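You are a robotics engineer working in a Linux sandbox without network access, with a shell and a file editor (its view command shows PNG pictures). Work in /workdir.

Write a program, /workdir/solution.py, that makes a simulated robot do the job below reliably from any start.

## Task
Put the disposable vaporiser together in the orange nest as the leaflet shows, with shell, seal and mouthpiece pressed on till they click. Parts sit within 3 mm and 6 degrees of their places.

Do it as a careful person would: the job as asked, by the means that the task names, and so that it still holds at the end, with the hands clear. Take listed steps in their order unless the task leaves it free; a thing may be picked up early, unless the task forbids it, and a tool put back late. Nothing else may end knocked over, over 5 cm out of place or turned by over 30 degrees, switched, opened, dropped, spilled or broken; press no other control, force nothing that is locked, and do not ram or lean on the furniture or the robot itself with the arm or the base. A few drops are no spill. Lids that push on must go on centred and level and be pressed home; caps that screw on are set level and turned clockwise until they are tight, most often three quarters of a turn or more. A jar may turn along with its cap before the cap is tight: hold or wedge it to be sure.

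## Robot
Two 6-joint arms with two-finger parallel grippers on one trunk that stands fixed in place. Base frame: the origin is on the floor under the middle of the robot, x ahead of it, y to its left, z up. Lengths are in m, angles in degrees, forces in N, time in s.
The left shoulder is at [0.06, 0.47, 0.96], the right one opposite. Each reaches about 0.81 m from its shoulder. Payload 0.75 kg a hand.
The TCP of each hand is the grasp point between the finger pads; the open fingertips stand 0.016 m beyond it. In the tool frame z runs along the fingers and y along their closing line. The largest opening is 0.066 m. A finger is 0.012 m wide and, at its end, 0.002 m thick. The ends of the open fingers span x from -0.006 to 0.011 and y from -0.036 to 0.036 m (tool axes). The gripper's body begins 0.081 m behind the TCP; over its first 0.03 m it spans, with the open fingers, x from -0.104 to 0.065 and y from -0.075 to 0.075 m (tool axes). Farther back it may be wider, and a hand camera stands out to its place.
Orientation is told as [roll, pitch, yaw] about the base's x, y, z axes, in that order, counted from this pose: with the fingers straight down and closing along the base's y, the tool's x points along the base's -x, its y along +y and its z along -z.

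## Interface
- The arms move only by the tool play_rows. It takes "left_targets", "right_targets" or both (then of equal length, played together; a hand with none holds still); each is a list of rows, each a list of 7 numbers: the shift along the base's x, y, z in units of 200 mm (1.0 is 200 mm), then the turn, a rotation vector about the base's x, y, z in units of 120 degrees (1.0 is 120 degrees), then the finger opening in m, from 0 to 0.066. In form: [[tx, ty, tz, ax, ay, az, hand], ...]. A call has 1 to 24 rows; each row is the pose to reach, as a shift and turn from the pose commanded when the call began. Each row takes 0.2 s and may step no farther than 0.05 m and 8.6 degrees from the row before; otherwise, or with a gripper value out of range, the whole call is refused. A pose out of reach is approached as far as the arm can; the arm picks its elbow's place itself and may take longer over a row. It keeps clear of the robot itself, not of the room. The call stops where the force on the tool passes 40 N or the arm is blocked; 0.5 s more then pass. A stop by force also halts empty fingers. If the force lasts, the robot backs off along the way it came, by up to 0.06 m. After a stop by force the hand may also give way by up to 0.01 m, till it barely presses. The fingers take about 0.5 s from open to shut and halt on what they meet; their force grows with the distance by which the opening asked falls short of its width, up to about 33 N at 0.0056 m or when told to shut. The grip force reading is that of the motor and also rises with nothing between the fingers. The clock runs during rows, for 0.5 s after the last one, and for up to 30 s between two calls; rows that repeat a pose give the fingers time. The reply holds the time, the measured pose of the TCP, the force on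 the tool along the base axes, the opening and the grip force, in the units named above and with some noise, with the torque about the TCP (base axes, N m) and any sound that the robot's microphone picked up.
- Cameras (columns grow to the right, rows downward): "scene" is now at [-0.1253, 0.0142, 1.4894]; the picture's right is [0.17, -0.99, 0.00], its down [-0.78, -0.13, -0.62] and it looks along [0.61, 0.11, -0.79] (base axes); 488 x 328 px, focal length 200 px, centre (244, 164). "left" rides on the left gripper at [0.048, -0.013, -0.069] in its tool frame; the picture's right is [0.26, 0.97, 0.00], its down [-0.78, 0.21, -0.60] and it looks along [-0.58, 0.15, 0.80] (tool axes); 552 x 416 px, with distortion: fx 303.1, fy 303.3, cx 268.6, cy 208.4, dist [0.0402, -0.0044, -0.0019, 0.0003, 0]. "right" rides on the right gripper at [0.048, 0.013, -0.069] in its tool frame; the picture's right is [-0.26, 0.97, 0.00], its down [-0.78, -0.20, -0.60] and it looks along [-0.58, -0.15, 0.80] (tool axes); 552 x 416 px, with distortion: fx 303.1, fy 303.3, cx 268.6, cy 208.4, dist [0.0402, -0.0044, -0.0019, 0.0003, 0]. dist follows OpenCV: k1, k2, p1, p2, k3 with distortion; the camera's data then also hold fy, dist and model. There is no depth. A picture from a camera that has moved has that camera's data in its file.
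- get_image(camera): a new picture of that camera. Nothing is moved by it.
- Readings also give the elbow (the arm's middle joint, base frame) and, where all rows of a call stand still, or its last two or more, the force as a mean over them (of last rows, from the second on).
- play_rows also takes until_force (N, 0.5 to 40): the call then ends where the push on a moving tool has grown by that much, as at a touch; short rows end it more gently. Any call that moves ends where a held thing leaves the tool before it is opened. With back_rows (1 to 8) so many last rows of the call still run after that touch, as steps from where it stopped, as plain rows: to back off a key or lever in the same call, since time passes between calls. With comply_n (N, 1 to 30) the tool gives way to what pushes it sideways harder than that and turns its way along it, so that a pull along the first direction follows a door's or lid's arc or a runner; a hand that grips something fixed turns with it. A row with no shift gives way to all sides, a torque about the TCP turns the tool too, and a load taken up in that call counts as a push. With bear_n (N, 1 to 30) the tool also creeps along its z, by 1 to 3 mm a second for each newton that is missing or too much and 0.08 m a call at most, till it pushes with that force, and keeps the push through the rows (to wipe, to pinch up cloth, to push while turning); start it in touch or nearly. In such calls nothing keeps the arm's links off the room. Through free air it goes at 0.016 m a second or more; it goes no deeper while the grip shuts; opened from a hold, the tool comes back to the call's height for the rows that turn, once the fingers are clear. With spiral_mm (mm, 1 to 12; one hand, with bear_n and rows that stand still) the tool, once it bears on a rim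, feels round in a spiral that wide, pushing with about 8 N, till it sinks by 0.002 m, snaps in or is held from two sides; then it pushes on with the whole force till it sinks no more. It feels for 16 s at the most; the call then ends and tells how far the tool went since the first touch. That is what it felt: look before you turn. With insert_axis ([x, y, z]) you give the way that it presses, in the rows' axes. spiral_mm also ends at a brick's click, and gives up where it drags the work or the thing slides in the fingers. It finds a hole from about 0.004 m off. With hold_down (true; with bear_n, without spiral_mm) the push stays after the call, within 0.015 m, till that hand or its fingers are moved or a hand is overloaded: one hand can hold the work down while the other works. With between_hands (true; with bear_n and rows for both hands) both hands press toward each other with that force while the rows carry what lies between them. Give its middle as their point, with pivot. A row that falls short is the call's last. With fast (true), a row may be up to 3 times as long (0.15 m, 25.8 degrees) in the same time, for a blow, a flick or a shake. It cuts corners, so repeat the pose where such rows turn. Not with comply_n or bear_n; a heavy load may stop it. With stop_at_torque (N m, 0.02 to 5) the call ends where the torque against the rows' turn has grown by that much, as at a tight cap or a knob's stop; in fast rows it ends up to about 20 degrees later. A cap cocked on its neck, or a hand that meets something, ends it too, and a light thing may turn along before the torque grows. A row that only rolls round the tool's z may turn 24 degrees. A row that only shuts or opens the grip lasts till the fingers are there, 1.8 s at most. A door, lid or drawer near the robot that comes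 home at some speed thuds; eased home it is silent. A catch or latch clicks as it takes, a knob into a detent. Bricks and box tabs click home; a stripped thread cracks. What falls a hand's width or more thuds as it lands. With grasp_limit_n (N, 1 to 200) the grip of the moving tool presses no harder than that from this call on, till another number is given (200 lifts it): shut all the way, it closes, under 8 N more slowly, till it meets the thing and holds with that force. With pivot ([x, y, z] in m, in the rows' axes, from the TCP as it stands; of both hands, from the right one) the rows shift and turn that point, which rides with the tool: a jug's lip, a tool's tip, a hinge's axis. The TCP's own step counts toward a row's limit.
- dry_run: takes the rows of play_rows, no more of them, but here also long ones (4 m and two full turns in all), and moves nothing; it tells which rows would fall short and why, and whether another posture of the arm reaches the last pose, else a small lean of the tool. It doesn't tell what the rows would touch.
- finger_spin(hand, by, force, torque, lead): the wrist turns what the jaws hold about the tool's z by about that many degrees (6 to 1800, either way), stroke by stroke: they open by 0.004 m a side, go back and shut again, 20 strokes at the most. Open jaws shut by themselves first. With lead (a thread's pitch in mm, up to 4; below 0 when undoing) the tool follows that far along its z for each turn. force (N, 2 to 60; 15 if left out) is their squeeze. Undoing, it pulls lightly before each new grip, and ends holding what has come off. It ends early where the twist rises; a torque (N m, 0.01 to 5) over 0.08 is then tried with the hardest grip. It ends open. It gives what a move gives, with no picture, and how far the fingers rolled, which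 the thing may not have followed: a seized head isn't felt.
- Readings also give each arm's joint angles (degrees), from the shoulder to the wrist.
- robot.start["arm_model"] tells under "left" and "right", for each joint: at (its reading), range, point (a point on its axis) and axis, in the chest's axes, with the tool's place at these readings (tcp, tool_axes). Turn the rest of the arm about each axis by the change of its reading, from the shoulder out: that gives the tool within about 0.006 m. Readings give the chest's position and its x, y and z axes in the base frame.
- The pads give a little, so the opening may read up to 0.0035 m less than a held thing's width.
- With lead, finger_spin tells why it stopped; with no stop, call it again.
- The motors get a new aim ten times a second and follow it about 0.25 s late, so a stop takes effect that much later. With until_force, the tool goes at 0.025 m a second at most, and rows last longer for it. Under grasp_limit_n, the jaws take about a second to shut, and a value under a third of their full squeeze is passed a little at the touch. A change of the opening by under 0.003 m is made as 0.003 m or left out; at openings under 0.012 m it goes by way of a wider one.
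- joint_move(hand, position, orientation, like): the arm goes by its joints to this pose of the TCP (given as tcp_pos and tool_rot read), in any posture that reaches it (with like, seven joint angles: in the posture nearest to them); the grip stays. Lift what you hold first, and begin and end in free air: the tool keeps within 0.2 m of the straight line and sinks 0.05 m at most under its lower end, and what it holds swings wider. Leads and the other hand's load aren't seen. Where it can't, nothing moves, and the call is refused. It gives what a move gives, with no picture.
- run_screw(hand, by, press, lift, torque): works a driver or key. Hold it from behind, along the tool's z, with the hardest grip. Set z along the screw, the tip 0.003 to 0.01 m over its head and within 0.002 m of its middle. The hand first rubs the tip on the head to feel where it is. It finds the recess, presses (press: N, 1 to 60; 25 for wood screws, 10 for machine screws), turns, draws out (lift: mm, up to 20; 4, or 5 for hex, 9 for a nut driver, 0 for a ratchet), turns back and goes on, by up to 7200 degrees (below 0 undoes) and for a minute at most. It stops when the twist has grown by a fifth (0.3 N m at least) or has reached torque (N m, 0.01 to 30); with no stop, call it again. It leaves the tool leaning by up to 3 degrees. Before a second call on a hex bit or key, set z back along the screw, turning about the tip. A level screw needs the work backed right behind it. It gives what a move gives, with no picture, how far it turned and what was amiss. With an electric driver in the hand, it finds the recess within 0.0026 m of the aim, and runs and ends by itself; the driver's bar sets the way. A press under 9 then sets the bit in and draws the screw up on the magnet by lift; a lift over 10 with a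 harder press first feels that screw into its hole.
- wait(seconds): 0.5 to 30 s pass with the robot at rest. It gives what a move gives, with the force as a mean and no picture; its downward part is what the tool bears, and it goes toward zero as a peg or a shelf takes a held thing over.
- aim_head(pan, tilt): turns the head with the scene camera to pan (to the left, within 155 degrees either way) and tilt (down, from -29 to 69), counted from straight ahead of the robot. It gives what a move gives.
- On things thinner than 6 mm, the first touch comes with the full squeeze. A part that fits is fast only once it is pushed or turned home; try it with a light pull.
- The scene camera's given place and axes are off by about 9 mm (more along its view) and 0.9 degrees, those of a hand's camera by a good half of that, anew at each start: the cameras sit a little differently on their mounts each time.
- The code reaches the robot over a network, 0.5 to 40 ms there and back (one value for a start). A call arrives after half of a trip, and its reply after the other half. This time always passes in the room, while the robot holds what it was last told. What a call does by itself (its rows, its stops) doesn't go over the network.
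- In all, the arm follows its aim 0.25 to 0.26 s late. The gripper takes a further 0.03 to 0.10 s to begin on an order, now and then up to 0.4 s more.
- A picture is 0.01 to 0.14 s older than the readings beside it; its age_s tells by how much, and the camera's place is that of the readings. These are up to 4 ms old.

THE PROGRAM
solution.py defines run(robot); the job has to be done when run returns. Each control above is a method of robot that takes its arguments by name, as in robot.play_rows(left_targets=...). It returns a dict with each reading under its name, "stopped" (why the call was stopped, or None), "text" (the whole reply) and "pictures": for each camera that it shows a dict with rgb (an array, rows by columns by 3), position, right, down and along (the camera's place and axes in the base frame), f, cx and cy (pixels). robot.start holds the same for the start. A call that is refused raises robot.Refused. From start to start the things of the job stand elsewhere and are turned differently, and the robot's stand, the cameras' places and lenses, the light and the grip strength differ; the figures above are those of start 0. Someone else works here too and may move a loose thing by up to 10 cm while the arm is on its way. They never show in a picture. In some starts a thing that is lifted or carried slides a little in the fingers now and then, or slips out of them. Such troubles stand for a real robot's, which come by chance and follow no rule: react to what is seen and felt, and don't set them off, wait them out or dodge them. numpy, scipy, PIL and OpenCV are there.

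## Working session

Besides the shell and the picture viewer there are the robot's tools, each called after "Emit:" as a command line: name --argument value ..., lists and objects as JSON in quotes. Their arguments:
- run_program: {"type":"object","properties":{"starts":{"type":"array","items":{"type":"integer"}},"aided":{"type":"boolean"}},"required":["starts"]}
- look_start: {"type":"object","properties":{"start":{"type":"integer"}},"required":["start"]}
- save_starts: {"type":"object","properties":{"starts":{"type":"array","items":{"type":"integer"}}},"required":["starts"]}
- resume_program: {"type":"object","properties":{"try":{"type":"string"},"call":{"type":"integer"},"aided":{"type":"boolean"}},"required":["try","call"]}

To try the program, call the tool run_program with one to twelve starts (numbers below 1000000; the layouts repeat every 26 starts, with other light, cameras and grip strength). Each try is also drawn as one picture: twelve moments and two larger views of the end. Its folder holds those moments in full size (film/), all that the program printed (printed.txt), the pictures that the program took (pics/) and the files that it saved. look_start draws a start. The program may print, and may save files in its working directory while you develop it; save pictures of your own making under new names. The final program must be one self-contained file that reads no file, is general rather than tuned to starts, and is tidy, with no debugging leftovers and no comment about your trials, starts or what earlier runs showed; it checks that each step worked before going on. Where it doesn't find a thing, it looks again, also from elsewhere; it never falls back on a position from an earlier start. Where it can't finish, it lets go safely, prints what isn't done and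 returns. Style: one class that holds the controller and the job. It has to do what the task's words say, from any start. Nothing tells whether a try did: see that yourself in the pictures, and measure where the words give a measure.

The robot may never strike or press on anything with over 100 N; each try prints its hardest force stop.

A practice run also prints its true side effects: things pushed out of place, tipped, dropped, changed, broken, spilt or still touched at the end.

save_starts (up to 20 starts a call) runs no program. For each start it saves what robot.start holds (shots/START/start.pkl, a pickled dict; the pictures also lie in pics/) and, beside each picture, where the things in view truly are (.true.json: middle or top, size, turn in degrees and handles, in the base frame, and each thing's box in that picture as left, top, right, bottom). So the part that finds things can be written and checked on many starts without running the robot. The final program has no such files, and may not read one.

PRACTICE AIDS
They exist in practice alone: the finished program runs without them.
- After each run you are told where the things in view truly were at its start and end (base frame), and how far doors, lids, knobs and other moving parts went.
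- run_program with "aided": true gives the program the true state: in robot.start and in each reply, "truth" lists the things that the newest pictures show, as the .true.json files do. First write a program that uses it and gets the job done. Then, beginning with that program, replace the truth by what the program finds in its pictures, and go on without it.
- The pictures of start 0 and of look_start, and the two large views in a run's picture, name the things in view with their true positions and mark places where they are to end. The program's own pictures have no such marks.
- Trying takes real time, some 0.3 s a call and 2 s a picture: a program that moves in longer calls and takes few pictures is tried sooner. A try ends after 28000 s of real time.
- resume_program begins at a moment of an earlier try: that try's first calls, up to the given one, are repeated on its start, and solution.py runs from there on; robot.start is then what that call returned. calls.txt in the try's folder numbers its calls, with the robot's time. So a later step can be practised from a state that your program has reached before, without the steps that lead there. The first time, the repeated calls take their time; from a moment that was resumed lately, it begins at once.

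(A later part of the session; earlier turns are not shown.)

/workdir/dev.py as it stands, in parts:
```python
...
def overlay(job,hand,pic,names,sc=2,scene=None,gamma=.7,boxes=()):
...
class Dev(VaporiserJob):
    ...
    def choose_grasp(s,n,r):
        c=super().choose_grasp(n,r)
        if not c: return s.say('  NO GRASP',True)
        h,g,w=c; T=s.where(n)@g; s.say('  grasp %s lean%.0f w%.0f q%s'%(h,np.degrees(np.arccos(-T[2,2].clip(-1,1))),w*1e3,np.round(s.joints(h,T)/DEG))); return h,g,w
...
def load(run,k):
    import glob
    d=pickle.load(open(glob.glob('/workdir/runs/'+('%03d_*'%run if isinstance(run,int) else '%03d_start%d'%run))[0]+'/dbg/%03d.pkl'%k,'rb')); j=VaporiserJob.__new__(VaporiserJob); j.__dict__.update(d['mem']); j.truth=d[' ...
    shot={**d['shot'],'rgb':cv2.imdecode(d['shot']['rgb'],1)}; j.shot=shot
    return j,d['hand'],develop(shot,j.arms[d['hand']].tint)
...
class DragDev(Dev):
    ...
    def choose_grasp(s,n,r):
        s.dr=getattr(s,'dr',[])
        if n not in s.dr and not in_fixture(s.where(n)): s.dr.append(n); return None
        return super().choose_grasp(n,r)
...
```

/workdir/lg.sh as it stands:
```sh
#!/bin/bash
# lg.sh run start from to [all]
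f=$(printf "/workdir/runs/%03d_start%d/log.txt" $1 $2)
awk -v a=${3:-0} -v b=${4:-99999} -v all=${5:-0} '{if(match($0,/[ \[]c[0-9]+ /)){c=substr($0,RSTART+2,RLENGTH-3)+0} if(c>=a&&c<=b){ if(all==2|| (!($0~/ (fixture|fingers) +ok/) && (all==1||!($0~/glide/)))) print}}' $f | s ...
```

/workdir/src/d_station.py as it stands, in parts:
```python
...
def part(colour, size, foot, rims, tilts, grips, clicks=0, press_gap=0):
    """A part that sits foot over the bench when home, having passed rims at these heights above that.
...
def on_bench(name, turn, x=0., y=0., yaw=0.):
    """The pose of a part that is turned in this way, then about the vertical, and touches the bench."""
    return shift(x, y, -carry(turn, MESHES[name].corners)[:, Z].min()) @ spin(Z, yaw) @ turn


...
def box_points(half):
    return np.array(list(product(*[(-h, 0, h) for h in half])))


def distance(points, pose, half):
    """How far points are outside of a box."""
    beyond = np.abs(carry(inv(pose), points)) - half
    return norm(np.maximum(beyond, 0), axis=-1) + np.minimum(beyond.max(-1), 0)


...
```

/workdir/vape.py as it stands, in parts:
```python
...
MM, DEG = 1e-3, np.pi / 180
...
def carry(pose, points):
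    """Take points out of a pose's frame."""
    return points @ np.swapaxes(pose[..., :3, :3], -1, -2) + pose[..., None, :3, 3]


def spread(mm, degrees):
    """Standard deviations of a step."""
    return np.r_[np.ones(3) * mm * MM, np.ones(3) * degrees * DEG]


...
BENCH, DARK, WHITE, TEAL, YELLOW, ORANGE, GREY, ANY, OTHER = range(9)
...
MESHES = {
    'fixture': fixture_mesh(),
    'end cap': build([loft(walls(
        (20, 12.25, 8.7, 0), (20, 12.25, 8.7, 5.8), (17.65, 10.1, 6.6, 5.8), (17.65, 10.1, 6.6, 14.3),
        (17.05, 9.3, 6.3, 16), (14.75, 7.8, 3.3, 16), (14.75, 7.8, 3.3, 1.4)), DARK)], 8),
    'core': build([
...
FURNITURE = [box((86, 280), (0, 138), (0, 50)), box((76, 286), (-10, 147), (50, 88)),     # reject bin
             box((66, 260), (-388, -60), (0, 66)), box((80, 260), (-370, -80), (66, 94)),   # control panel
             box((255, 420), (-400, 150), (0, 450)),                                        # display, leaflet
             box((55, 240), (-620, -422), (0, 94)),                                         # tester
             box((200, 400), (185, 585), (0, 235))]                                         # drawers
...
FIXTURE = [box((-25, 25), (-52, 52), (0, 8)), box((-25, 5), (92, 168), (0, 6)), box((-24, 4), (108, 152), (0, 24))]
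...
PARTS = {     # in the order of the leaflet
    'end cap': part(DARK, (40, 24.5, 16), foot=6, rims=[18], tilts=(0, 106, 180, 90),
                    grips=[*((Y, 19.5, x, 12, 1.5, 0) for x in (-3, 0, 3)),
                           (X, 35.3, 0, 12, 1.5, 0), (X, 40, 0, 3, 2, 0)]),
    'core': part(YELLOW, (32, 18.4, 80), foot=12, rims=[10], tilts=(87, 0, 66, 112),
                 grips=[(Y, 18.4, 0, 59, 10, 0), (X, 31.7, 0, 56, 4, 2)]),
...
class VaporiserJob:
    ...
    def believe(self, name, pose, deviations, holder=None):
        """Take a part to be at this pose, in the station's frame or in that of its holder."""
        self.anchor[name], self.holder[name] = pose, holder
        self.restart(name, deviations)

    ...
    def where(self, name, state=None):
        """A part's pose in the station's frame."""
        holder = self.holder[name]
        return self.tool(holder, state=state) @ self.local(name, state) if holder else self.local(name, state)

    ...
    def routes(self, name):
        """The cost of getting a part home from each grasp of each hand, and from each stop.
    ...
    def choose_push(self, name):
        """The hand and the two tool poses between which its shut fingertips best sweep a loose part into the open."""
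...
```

```bash
cd /workdir && export OMP_NUM_THREADS=1 OPENBLAS_NUM_THREADS=1 && ./lg.sh 40 52013 405 440 | grep -v "fixture\|fingers" | cut -c1-170 | tail -12; cat > mc.py <<'E'
from dev import *
import glob,vape
F=sorted(glob.glob('runs/040_start52013/dbg/*.pkl')); j,h,pic=load((40,52013),len(F)-1)
cv2.imwrite('v/a.png',overlay(j,h,pic,['core'],1))
variants={'now':None,
 'core':lambda:part(YELLOW,(32,18.4,80),foot=12,rims=[10],tilts=(87,0,66,112),grips=[(Y,18.4,0,59,10,0),(X,31.7,0,56,4,2),(X,28,0,26,4,4),(X,31.7,0,44,4,4)])}
def ways(j,n):
    r=j.routes(n); c=j.choose_grasp(n,r)
    if c: return 'grasp'
    try: j.choose_push(n); return 'push'
    except Stuck: return 'stuck'
print(j.where('core').round(3),ways(j,'core')); old=PARTS['core']; PARTS['core']=variants['core'](); print(ways(j,'core'))
n='core'; R=np.random.default_rng(0); poses=[]
while len(poses)<60:
    T=on_bench(n,PARTS[n].rests[0],R.uniform(-90,70)*MM,R.uniform(-90,220)*MM,R.uniform(0,7))
    P=carry(T,MESHES[n].corners[::3]); P=np.vstack([P,carry(T,box_points(PARTS[n].half*.7))])
    if min(distance(P,*b).min() for b in FIXTURE+FURNITURE)>0: poses.append(T)
for key,p in(('old',old),('new',PARTS['core'])):
    PARTS[n]=p; j.fallen.add(n); r=j.routes(n); out=[]
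    for T in poses:
        j.believe(n,T,spread(1,1))
        if j.choose_grasp(n,r): out.append('grasp'); continue
        try: j.choose_push(n); out.append('push')
        except Stuck: out.append('stuck'); print('   ',np.round(T[:2,3]*1e3),np.round(T[:2,2],1))
    print(key,{k:out.count(k) for k in set(out)})
E
timeout 570 python mc.py
```

```text
PUT_DOWN shell c409 t911 pic72 left at [2.4 1.2 133.] tilt0
 CARRY shell z 155 217 37 rows27
 pic73 c412 l shell ok n240 q0.93 m0.71 s1.9 [-0.1 0.2 -0.1 3.7 0.3 0.5] || n240 q0.93 m0.71 s0.5 [-0.1 0.2 -0.1 3.7 0.2 0.5] ERR [-0.6 -0.1 0.2] y-0 t-0
LET_GO shell c417 t929 pic73 left at [-149.4 -160.8 12.5] tilt90
LOCATE core c419 t933 pic73 None at [0 0 52.] tilt0
 pic74 c423 l core BAD n184 q0.05 m0.04 s1.4 [-0.4 -0.6 0 0.1 -0.1 -0.1] ERR [-54 15 33.] y11 t-110
 pic75 c426 l core BAD n193 q0.10 m0.08 s3.7 [-1.8 1.1 0.2 0.2 0.4 -0.] ERR [-54 15 33.] y11 t-110
 pic76 c429 l core BAD n213 q0.07 m0.06 s2.0 [-1.2 0.1 0.1 0.1 0 -0.1] ERR [-54 15 33.] y11 t-110
SEARCH c429 t958 pic76 
 pic77 c432 l core ok n239 q0.74 m0.54 s0.3 [-0.2 0.3 -0.6 -0.1 -0.3 -0.1] ERR [3.9 -2 -9.7] y-0 t-5
 NO GRASP
PUSH_FREE core c432 t966 pic77 None at [57.9 -17 9.3] tilt105Traceback (most recent call last):
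  File "/workdir/mc.py", line 12, in <module>
    print(j.where('core').round(3),ways(j,'core')); old=PARTS['core']; PARTS['core']=variants['core'](); print(ways(j,'core'))
          ~~~~~~~^^^^^^^^
  File "/workdir/vape.py", line 704, in where
    holder = self.holder[name]
             ~~~~~~~~~~~^^^^^^
KeyError: 'core'
```

View /workdir/v/a.png

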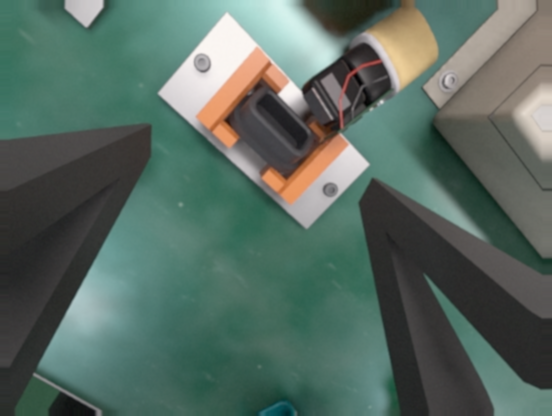

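```bash
cd /workdir; ls; cat mode.txt; cat mk.sh; wc -l vape.py src/*.py; cat mc.py
```

```text
__pycache__
an1.py
an2.py
band.py
base.py
bias.py
bs.py
bs2.py
camT.pkl
capfit.py
capfit2.py
capfit3.py
capfit4.py
col1.py
col2.py
crop.py
dev.py
e1.py
e2.py
e3.py
e4.py
e5.py
ed.py
ev.py
fallback_025.py
final_a.py
final_b.py
fing.pkl
fit1.py
fit2.py
fit3.py
held.pkl
hs.py
kin1.py
lg.sh
mc.py
mk.py
mk.sh
mode.txt
mv.py
o0.txt
o1.txt
par.pkl
pics
probe.py
raw.py
rim.py
runs
sh.py
shapes.py
sheet.py
shim.py
shots
sl.pkl
sl.py
sm.py
solution.py
src
src_026
src_027
src_032
src_035
start0
sw.py
sw2.py
sw_none_0.pkl
sw_none_1.pkl
sw_swing_0.pkl
sw_swing_1.pkl
swr.py
t1.py
t10.py
t11.py
t12.py
t13.py
t14.py
t15.py
t16.py
t17.py
t2.py
t3.py
t4.py
t5.py
t6.py
t7.py
t8.py
t8b.py
t9.py
tab.py
tf.py
tf_move.txt
tp.py
truth.pkl
up.py
v
vape.py
views.pkl
vis.py
z2.py
zz.py
blind
#!/bin/bash
cd /workdir && cat src/[a-z]_*.py > vape.py && python -c "import vape"
  1494 vape.py
   130 src/a_head.py
   122 src/b_shapes.py
   214 src/c_vision.py
   140 src/d_station.py
   328 src/e_job.py
   164 src/f_find.py
   128 src/g_plan.py
   268 src/h_work.py
  2988 total
from dev import *
import glob,vape
F=sorted(glob.glob('runs/040_start52013/dbg/*.pkl')); j,h,pic=load((40,52013),len(F)-1)
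cv2.imwrite('v/a.png',overlay(j,h,pic,['core'],1))
variants={'now':None,
 'core':lambda:part(YELLOW,(32,18.4,80),foot=12,rims=[10],tilts=(87,0,66,112),grips=[(Y,18.4,0,59,10,0),(X,31.7,0,56,4,2),(X,28,0,26,4,4),(X,31.7,0,44,4,4)])}
def ways(j,n):
    r=j.routes(n); c=j.choose_grasp(n,r)
    if c: return 'grasp'
    try: j.choose_push(n); return 'push'
    except Stuck: return 'stuck'
print(j.where('core').round(3),ways(j,'core')); old=PARTS['core']; PARTS['core']=variants['core'](); print(ways(j,'core'))
n='core'; R=np.random.default_rng(0); poses=[]
while len(poses)<60:
    T=on_bench(n,PARTS[n].rests[0],R.uniform(-90,70)*MM,R.uniform(-90,220)*MM,R.uniform(0,7))
    P=carry(T,MESHES[n].corners[::3]); P=np.vstack([P,carry(T,box_points(PARTS[n].half*.7))])
    if min(distance(P,*b).min() for b in FIXTURE+FURNITURE)>0: poses.append(T)
for key,p in(('old',old),('new',PARTS['core'])):
    PARTS[n]=p; j.fallen.add(n); r=j.routes(n); out=[]
    for T in poses:
        j.believe(n,T,spread(1,1))
        if j.choose_grasp(n,r): out.append('grasp'); continue
        try: j.choose_push(n); out.append('push')
        except Stuck: out.append('stuck'); print('   ',np.round(T[:2,3]*1e3),np.round(T[:2,2],1))
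    print(key,{k:out.count(k) for k in set(out)})
```

```bash
cd /workdir; cat src/a_head.py src/b_shapes.py src/d_station.py
```

```text
"""Put a disposable vaporiser together in its orange nest.

The arms are soft and their readings are off, so the job is steered by the hand cameras. Edge
models of the nest, the fingers and the parts are fitted to each picture, and one Kalman filter
learns from these fits both the arms' errors and where the parts are, on the bench or in a hand.
A planner picks arm and grasp for each part, with a stop on the bench where no single grasp will do.

Poses are 4 x 4 matrices in metres. The station frame has its origin on the bench under the middle
of the nest, x away from the robot and z up. A part's frame lies in its middle, with x along its
width, y through its thickness and z toward the mouthpiece.
"""
import re
from contextlib import suppress
from itertools import accumulate, product
from types import SimpleNamespace as Record

import cv2
import numpy as np
from numpy.linalg import inv, norm
from scipy.spatial.transform import Rotation

MM, DEG = 1e-3, np.pi / 180
X, Y, Z = range(3)


# ---------------------------------------------------------------- poses

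def shift(x=0., y=0., z=0.):
    """Pure translation; like most helpers here it also takes arrays."""
    place = np.stack(np.broadcast_arrays(x, y, z), -1)
    pose = np.tile(np.eye(4), place.shape[:-1] + (1, 1))
    pose[..., :3, 3] = place
    return pose


def spin(axis, angle):
    """Pure rotation about one of the axes."""
    pose, i, j = shift(np.zeros(np.shape(angle))), (axis + 1) % 3, (axis + 2) % 3
    pose[..., i, i] = pose[..., j, j] = np.cos(angle)
    pose[..., j, i], pose[..., i, j] = np.sin(angle), -np.sin(angle)
    return pose


def nudge(pose, step):
    """Shift a pose by step[:3] and turn it about its own origin by the rotation vector step[3:]."""
    step = np.array(step, float)
    turn = Rotation.from_rotvec(step[..., 3:]).as_matrix() @ pose[..., :3, :3]
    moved = shift(*np.moveaxis(pose[..., :3, 3] + step[..., :3], -1, 0))
    moved[..., :3, :3] = turn
    return moved


def between(a, b):
    """The step that nudges pose a onto pose b."""
    turn = Rotation.from_matrix(b[..., :3, :3] @ np.swapaxes(a[..., :3, :3], -1, -2))
    return np.concatenate([b[..., :3, 3] - a[..., :3, 3], turn.as_rotvec()], -1)


def carry(pose, points):
    """Take points out of a pose's frame."""
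    return points @ np.swapaxes(pose[..., :3, :3], -1, -2) + pose[..., None, :3, 3]


def spread(mm, degrees):
    """Standard deviations of a step."""
    return np.r_[np.ones(3) * mm * MM, np.ones(3) * degrees * DEG]


# ---------------------------------------------------------------- the arms

SIDE = {'left': -1, 'right': 1}
SHOULDER = {hand: shift(.06, -.47 * side, .96) for hand, side in SIDE.items()}
MOUNT = {hand: shift(.0478, .0127 * side, -.0686) @ spin(Z, (14.85 * side - 90) * DEG)
         @ spin(X, 36.63 * DEG) @ spin(Z, np.pi) for hand, side in SIDE.items()}
TOOL_DOWN = spin(Y, np.pi)
UPPER_ARM, ELBOW_OFFSET, FOREARM, HAND_LENGTH = .3, .06, .3, .1997
JOINT_RANGE = np.array([[-100, -70, 26, -150, 14, -165], [100, 66, 160, 150, 120, 165]]) * DEG
JOINT_STIFFNESS = np.array([43., 265, 227, 10, 37, 10])


def links(hand, q):
    """Frames of the six links, the last at the TCP, relative to the shoulder."""
    q, side = np.moveaxis(q, -1, 0), SIDE[hand]
    return list(accumulate([
        spin(Z, side * q[0]), spin(Y, q[1]), shift(ELBOW_OFFSET, 0, UPPER_ARM) @ spin(Y, q[2]),
        shift(z=FOREARM) @ spin(Z, side * q[3]), spin(Y, q[4]),
        spin(Z, side * q[5]) @ shift(z=HAND_LENGTH)], np.matmul))


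def joints_for(hand, pose):
    """Joint angles for a tool pose relative to the shoulder; a pose too far off gives a straight arm."""
    x, y, z = np.moveaxis(pose[..., :3, 3] - HAND_LENGTH * pose[..., :3, Z], -1, 0)
    upper, lean = np.hypot(ELBOW_OFFSET, UPPER_ARM), np.arctan2(ELBOW_OFFSET, UPPER_ARM)
    bend = np.arccos(np.clip((x * x + y * y + z * z - upper ** 2 - FOREARM ** 2) / (2 * upper * FOREARM), -1, 1))
    waist, elbow, side = np.arctan2(y, x), bend + lean, SIDE[hand]
    shoulder = (np.arctan2(np.hypot(x, y), z) - lean
                - np.arctan2(FOREARM * np.sin(bend), upper + FOREARM * np.cos(bend)))
    m = spin(Y, -shoulder - elbow) @ spin(Z, -waist) @ pose
    return np.stack([side * waist, shoulder, elbow, side * np.arctan2(m[..., 1, 2], m[..., 0, 2]),
                     np.arccos(np.clip(m[..., 2, 2], -1, 1)), side * np.arctan2(m[..., 2, 1], -m[..., 2, 0])], -1)


def joint_margin(q):
    """How far the joints are from their nearest limit."""
    return np.minimum(q - JOINT_RANGE[0], JOINT_RANGE[1] - q).min(-1)


def joint_torques(hand, frames, point, force, upto=6):
    """Torques that a force on a point of link number upto puts on the joints."""
    side, torques = SIDE[hand], []
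    for k, (axis, sign) in enumerate([(Z, side), (Y, 1), (Y, 1), (Z, side), (Y, 1), (Z, side)]):
        moment = np.cross(point - frames[k][..., :3, 3], force)
        torques.append(sign * (k < upto) * (moment * frames[k][..., :3, axis]).sum(-1))
    return np.stack(torques, -1)


def gravity_torques(hand, q):
    frames = links(hand, q)
    masses = [(2, (.04, 0, .21), .8), (3, (0, 0, .15), .75), (6, (-.005, 0, -.115), .75)]
    return sum(joint_torques(hand, frames, (frames[link - 1] @ shift(*at))[..., :3, 3], [0, 0, -9.81 * kg], link)
               for link, at, kg in masses)


def joint_play(hand, q):
    """Middle and half width of the band in which friction leaves a joint off its command."""
    reach = norm(links(hand, q)[3][:2, 3])
    return (np.array([0, 3. * reach, .31, -.01, .03, .02]) * DEG,
            np.array([.14, .42 + 1.55 * reach, .31, .11, .19, .15]) * DEG)


# ---------------------------------------------------------------- shapes, given in millimetres

BENCH, DARK, WHITE, TEAL, YELLOW, ORANGE, GREY, ANY, OTHER = range(9)


def outline(x, y, z, radius=0., at=(0, 0)):
    """A level rectangle of half sizes x and y, with round corners if a radius is given."""
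    angle = (np.arange(4)[:, None] + (np.linspace(0, 1, 5) if radius else .5)) * np.pi / 2
    u = np.array([[1], [-1], [-1], [1]]) * (x - radius) + radius * np.cos(angle)
    v = np.array([[1], [1], [-1], [-1]]) * (y - radius) + radius * np.sin(angle)
    return np.c_[u.ravel() + at[0], v.ravel() + at[1], np.full(u.size, z)]


def oval(x, y, z, power=2., at=(0, 0), corners=16):
    angle = np.arange(corners) * 2 * np.pi / corners
    unit = np.c_[np.cos(angle), np.sin(angle)]
    return np.c_[np.sign(unit) * np.abs(unit) ** (2 / power) * [x, y] + at, np.full(corners, z)]


def loft(rings, colours, tube=False):
    """A solid through the rings as (corners, triangles, their colours); a tube has no lids."""
    n, count, corners = len(rings[0]), len(rings), np.vstack(rings)
    colours = list(colours) if np.ndim(colours) else [colours] * count
    i, faces, paint = np.arange(n), [], []
    j = (i + 1) % n
    for k in range(count - (not tube)):
        a, b = k * n, (k + 1) % count * n
        faces += [np.c_[a + i, a + j, b + j], np.c_[a + i, b + j, b + i]]
        paint += [colours[k]] * 2 * n
    if not tube:
        last, hub = (count - 1) * n, np.full(n, count * n)
        corners = np.vstack([corners, rings[0].mean(0), rings[-1].mean(0)])
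        faces += [np.c_[j, i, hub], np.c_[last + i, last + j, hub + 1]]
        paint += [colours[0]] * n + [colours[-1]] * n
    faces = np.vstack(faces)
    return corners, faces if np.linalg.det(corners[faces]).sum() > 0 else faces[:, ::-1], paint


def build(solids, origin=0.):
    """One mesh in metres, with the edges that can show in a picture."""
    first = np.cumsum([0] + [len(solid[0]) for solid in solids])
    corners = (np.vstack([solid[0] for solid in solids]) - [0, 0, origin]) * MM
    faces = np.vstack([solid[1] + k for solid, k in zip(solids, first)])
    colours = np.concatenate([solid[2] for solid in solids])
    a, b, c = np.moveaxis(corners[faces], 1, 0)
    normals = np.cross(b - a, c - a)
    normals /= norm(normals, axis=1, keepdims=True) + 1e-18
    beside = {}
    for face, triangle in enumerate(faces.tolist()):
        for k in range(3):
            beside.setdefault(tuple(sorted((triangle[k], triangle[k - 1]))), []).append(face)
    ends, sides = np.array(list(beside)), np.array(list(beside.values()))
    flatness = (normals[sides[:, 0]] * normals[sides[:, 1]]).sum(1)
    border = colours[sides[:, 0]] != colours[sides[:, 1]]
    keep = (flatness < .99999) | border
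    return Record(corners=corners, faces=faces, colours=colours, normals=normals,
                  ends=ends[keep], sides=sides[keep], sharp=((flatness < .82) | border)[keep])


def fixture_mesh():
    """The nest and, beside it, the core's holder."""
    holder = (-10, 130)
    solids = [loft([outline(24.8, 51.7, z) for z in (3.8, 6)], [ANY, WHITE]),
              loft([outline(14.9, 37.8, z, at=holder) for z in (2, 3.9)], [ANY, WHITE]),
              loft([outline(x, y, z, at=holder) for x, y, z in
                    [(14, 21.9, 3.9), (14, 21.9, 24), (8.4, 14.8, 24), (8.4, 14.8, 6)]], WHITE)]
    for side in (-1, 1):
        solids.append(loft([outline(20, 4.8 - cut, z, at=(0, side * (25.2 + cut)))
                            for cut, z in [(0, 6), (0, 22), (1, 24)]], ORANGE))
        solids += [loft([outline(3.5 - cut, 5.2, z, at=(front * (16.4 + cut), side * 15.2))
                         for cut, z in [(0, 6), (0, 22), (1, 24)]], ORANGE) for front in (-1, 1)]
        solids.append(loft([oval(4, 4, z, at=(0, 45 * side)) for z in (6, 8.8)], ANY))
        solids.append(loft([oval(4, 4, z, at=(holder[0], holder[1] + 31 * side)) for z in (3.9, 6.6)], ANY))
    return build(solids)


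def finger_section(z):
    """Least and greatest x and y of a finger at height z of the tool, y counted from the pad."""
    back = 18.1 - z
    return -1.43 - .357 * back, 8.55 + .2 * back, .0975 * back, 1.74 + .438 * back


def finger_mesh(gap):
    solids = []
    for side in (-1, 1):
        sections = [(finger_section(z), z) for z in (18.1, -22, -60)]
        solids.append(loft([outline((x1 - x0) / 2, (y1 - y0) / 2, z,
                                    at=((x0 + x1) / 2, side * (gap / MM + y0 + y1) / 2))
                            for (x0, x1, y0, y1), z in sections], DARK))
    return build(solids)


def walls(*rings):
    """Outlines from rows of (half width, half thickness, corner radius, height)."""
    return [outline(x, y, z, radius) for x, y, radius, z in rings]


MESHES = {
    'fixture': fixture_mesh(),
    'end cap': build([loft(walls(
        (20, 12.25, 8.7, 0), (20, 12.25, 8.7, 5.8), (17.65, 10.1, 6.6, 5.8), (17.65, 10.1, 6.6, 14.3),
        (17.05, 9.3, 6.3, 16), (14.75, 7.8, 3.3, 16), (14.75, 7.8, 3.3, 1.4)), DARK)], 8),
    'core': build([
        loft(walls((14, 7.5, 2, 0), (14, 7.5, 2, 38)), DARK),
        loft([oval(15.85, 9.1, z, 2.7, corners=28) for z in (38, 41.5)], WHITE),
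        loft([oval(15.85 - cut, 9.2 - cut, z, 2.7, corners=28) for cut, z in [(0, 41.5), (0, 69.8), (.5, 70.3)]],
             YELLOW),
        loft([oval(1, 1, z, corners=8) for z in (70.3, 80)], WHITE)], 40),
    'shell': build([loft(walls(*[(20, 12.4, 8.8, z) for z in (0, 68, 73, 78)],
                               *[(18.8, 11.2, 7.6, z) for z in (78, 0)]),
                         [TEAL, WHITE, TEAL, TEAL, ANY, TEAL], tube=True)], 39),
    'seal': build([
        loft(walls(*[(17.5 - cut, 10 - cut, 6.45 - cut, z) for cut, z in
                     [(2.1, 0), (0, 3.1), (0, 5), (2.3, 8.1), (0, 11.2), (0, 11.9), (1, 17.3)]]), WHITE),
        loft([oval(r, r, z) for r, z in [(4.8, 17.3), (4.8, 21), (2.4, 21), (2.4, 17.4)]],
             [WHITE, WHITE, DARK, DARK])], 10.5),
    'mouthpiece': build([loft(walls(
        (18.6, 10.9, 7.3, 13), (18.6, 10.9, 7.3, 0), (20, 12.35, 8.7, 0), (20, 12.55, 8.7, 15.8),
        (19.06, 10.8, 6.8, 18.3), (11.9, 6.2, 5.4, 25.8), (11, 4.75, 4.3, 35.25), (10.5, 4.3, 3.8, 36)), DARK)], 18),
}



# ---------------------------------------------------------------- the station and the parts

def box(x, y, z):
    """A box from its extents in millimetres, as (pose, half sizes)."""
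    extent = np.array([x, y, z]) * MM
    return shift(*extent.mean(1)), np.diff(extent)[:, 0] / 2


FURNITURE = [box((86, 280), (0, 138), (0, 50)), box((76, 286), (-10, 147), (50, 88)),     # reject bin
             box((66, 260), (-388, -60), (0, 66)), box((80, 260), (-370, -80), (66, 94)),   # control panel
             box((255, 420), (-400, 150), (0, 450)),                                        # display, leaflet
             box((55, 240), (-620, -422), (0, 94)),                                         # tester
             box((200, 400), (185, 585), (0, 235))]                                         # drawers
ROBOT_DECK = box((-300, 192), (-700, 700), (790, 845))      # in the robot's frame
BENCH_FRONT, BENCH_BACK = -200 * MM, 70 * MM               # the clear strip of the bench
FIXTURE = [box((-25, 25), (-52, 52), (0, 8)), box((-25, 5), (92, 168), (0, 6)), box((-24, 4), (108, 152), (0, 24))]
FIXTURE += [box(x, side * np.array(y)[::side], (0, 24)) for side in (-1, 1)
            for x, y in [((-20, 20), (20.4, 30)), ((-20, -12.9), (10, 20.4)), ((12.9, 20), (10, 20.4))]]
ACROSS = spin(Z, -90 * DEG)
CORE_IN_HOLDER = shift(-10 * MM, 130 * MM, 46 * MM) @ ACROSS


def part(colour, size, foot, rims, tilts, grips, clicks=0, press_gap=0):
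    """A part that sits foot over the bench when home, having passed rims at these heights above that.

    It is laid out at the first of the tilts; after a fall it may rest or be propped up at any, or lie
    on its narrow side. A grip is (closing axis, width there, x and z of the spot, how far the fingertips
    reach past the spot, its drawback); the hand may come to it from any side. Once the part is home, so
    many clicks have been heard in all. It is pressed from above, by fingertips that stand press_gap
    apart on a diagonal.
    """
    rests = [spin(X, tilt * DEG) for tilt in tilts]
    rests += [rest @ ACROSS for rest in rests if abs(rest[Z, Z]) < .3]
    grasps, widths, drawbacks, presses = [], [], [], []
    for (axis, width, x, z, past, drawback), lean, flip in product(grips, range(0, 360, 10), (0, np.pi)):
        grasps.append(shift(x * MM, 0, (z - size[Z] / 2) * MM) @ spin(Z, (axis == X) * np.pi / 2)
                      @ spin(Y, lean * DEG) @ TOOL_DOWN @ spin(Z, flip) @ shift(-2 * MM, 0, (past - 17) * MM))
        widths.append(width * MM)
        drawbacks.append(drawback)
    for diagonal, lean, flip in product((-40, 40), range(-30, 31, 5), (0, np.pi)):
        turn = spin(Z, diagonal * DEG) @ spin(Y, lean * DEG) @ TOOL_DOWN @ spin(Z, flip)
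        tip = 3.5 - np.clip(20 * turn[Z, X], -3, 3)
        presses.append(shift(z=size[Z] / 2 * MM) @ turn @ shift(-tip * MM, 0, -17.5 * MM))
    return Record(colour=colour, half=np.array(size) * MM / 2, seat=shift(z=(foot + size[Z] / 2) * MM) @ ACROSS,
                  rims=np.array(rims) * MM, tilts=tilts, rests=np.array(rests), grasps=np.array(grasps),
                  widths=np.array(widths), drawbacks=np.array(drawbacks), clicks=clicks, presses=np.array(presses),
                  press_gap=press_gap * MM)


PARTS = {     # in the order of the leaflet
    'end cap': part(DARK, (40, 24.5, 16), foot=6, rims=[18], tilts=(0, 106, 180, 90),
                    grips=[*((Y, 19.5, x, 12, 1.5, 0) for x in (-3, 0, 3)),
                           (X, 35.3, 0, 12, 1.5, 0), (X, 40, 0, 3, 2, 0)]),
    'core': part(YELLOW, (32, 18.4, 80), foot=12, rims=[10], tilts=(87, 0, 66, 112),
                 grips=[(Y, 18.4, 0, 59, 10, 0), (X, 31.7, 0, 56, 4, 2)]),
    'shell': part(TEAL, (40, 24.8, 78), foot=12.5, rims=[71, 10], tilts=(90, 0, 180, 66, 114), clicks=1, press_gap=29,
                  grips=[(X, 40, 0, 42, 7, 0), (X, 40, 0, 60, 5, 1), (X, 40, 0, 20, 6, 1), (Y, 24.8, 0, 66, 10, 1)]),
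    'seal': part(WHITE, (35, 20, 21), foot=83.5, rims=[8], tilts=(0, 90, 180, 139), clicks=2,
                 grips=[(Y, 20, 0, 14, 3, 0), (X, 35, 0, 14, 3, 0), (X, 35, 0, 8, 3, 0)]),
    'mouthpiece': part(DARK, (40, 25, 36), foot=90.5, rims=[11], tilts=(113, 0, 90), clicks=3,
                       grips=[(X, 40, 0, 9, 5, 0), (X, 23, 0, 30, 2, 0), (Y, 25, 0, 11, 6, 0)]),
}


def at_nest(pose):
    return norm(pose[:2, 3]) < 15 * MM


def in_fixture(pose):
    return at_nest(pose) or at_nest(inv(CORE_IN_HOLDER) @ pose)


def on_bench(name, turn, x=0., y=0., yaw=0.):
    """The pose of a part that is turned in this way, then about the vertical, and touches the bench."""
    return shift(x, y, -carry(turn, MESHES[name].corners)[:, Z].min()) @ spin(Z, yaw) @ turn


def may_lean(name, pose):
    """Whether a loose part is so near to the fixture or the furniture that it may be propped up on them."""
    below = carry(pose, box_points(PARTS[name].half)) * [1, 1, 0]
    return min(distance(below, *block).min() for block in FIXTURE + FURNITURE) < 4 * MM


def come_to_rest(name, pose):
    """The pose at rest that is nearest to the one seen."""
    if may_lean(name, pose):
        return pose
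    ups = PARTS[name].rests[:, Z, :3]
    up = max(np.vstack([ups, ups * [-1, -1, 1]]) @ pose[:3, :3].T, key=lambda axis: axis[Z])
    return on_bench(name, nudge(pose, [*-pose[:3, 3], *np.cross(up, [0, 0, 1])]), *pose[:2, 3])


def play_at_rest(name, pose, mm, degrees):
    """Deviations for a part that lies loose."""
    height, tilt = (2.5, 6) if may_lean(name, pose) else (.3, .4)
    return spread(np.array([mm, mm, height]), np.array([tilt, tilt, degrees]))


def hand_model():
    """Points on the shut hand in the tool frame, the side to which each opens, and the room that it needs."""
    rows = []
    for z in (18, 14, 10, 6, 1, -5, -12, -20, -30, -42, -55, -68):
        x0, x1, y0, y1 = finger_section(max(z, -36))
        rows += [(x, side * y, z, side, max(0, -z - 5) / 12) for side in (-1, 1)
                 for x in np.linspace(min(x0, -3), x1 + 5 * (z < -36), 3) for y in (y0, y1 + 12 * (z < -60))]
    rail = product((-24, 0, 24), np.linspace(-75, 75, 11), (-81, -105))
    housing = product((-104, -78, -52), (-26, 0, 26), (-88, -112, -135))
    camera = product((38, 65), (-28, 0, 28), (-64, -92))
    rows += [(*point, 0, 5) for point in (*rail, *housing, *camera)]
    rows = np.array(rows + [(0, 0, z, 0, 45) for z in (-130, -165, -200)])
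    return Record(points=rows[:, :3] * MM, opens=np.outer(rows[:, 3], [0, .5, 0]), room=rows[:, 4] * MM)


HAND = hand_model()


def box_points(half):
    return np.array(list(product(*[(-h, 0, h) for h in half])))


def distance(points, pose, half):
    """How far points are outside of a box."""
    beyond = np.abs(carry(inv(pose), points)) - half
    return norm(np.maximum(beyond, 0), axis=-1) + np.minimum(beyond.max(-1), 0)


def clearance(points, room, boxes, enough=30 * MM):
    """The least free distance of each set of points from the bench and the boxes, counted up to enough."""
    flat, room = points.reshape(-1, 3), np.broadcast_to(room, points.shape[:-1]).ravel()
    underside = flat[:, Z] - room
    free = np.minimum(underside, enough)
    for pose, half in boxes:
        extent = np.abs(pose[:3, :3]) @ half + enough
        k = np.flatnonzero(underside < pose[Z, 3] + extent[Z])
        for axis in (Y, X):
            k = k[np.abs(flat[k, axis] - pose[axis, 3]) < extent[axis] + room[k]]
        free[k] = np.minimum(free[k], distance(flat[k], pose, half) - room[k])
    return free.reshape(points.shape[:-1]).min(-1)
```

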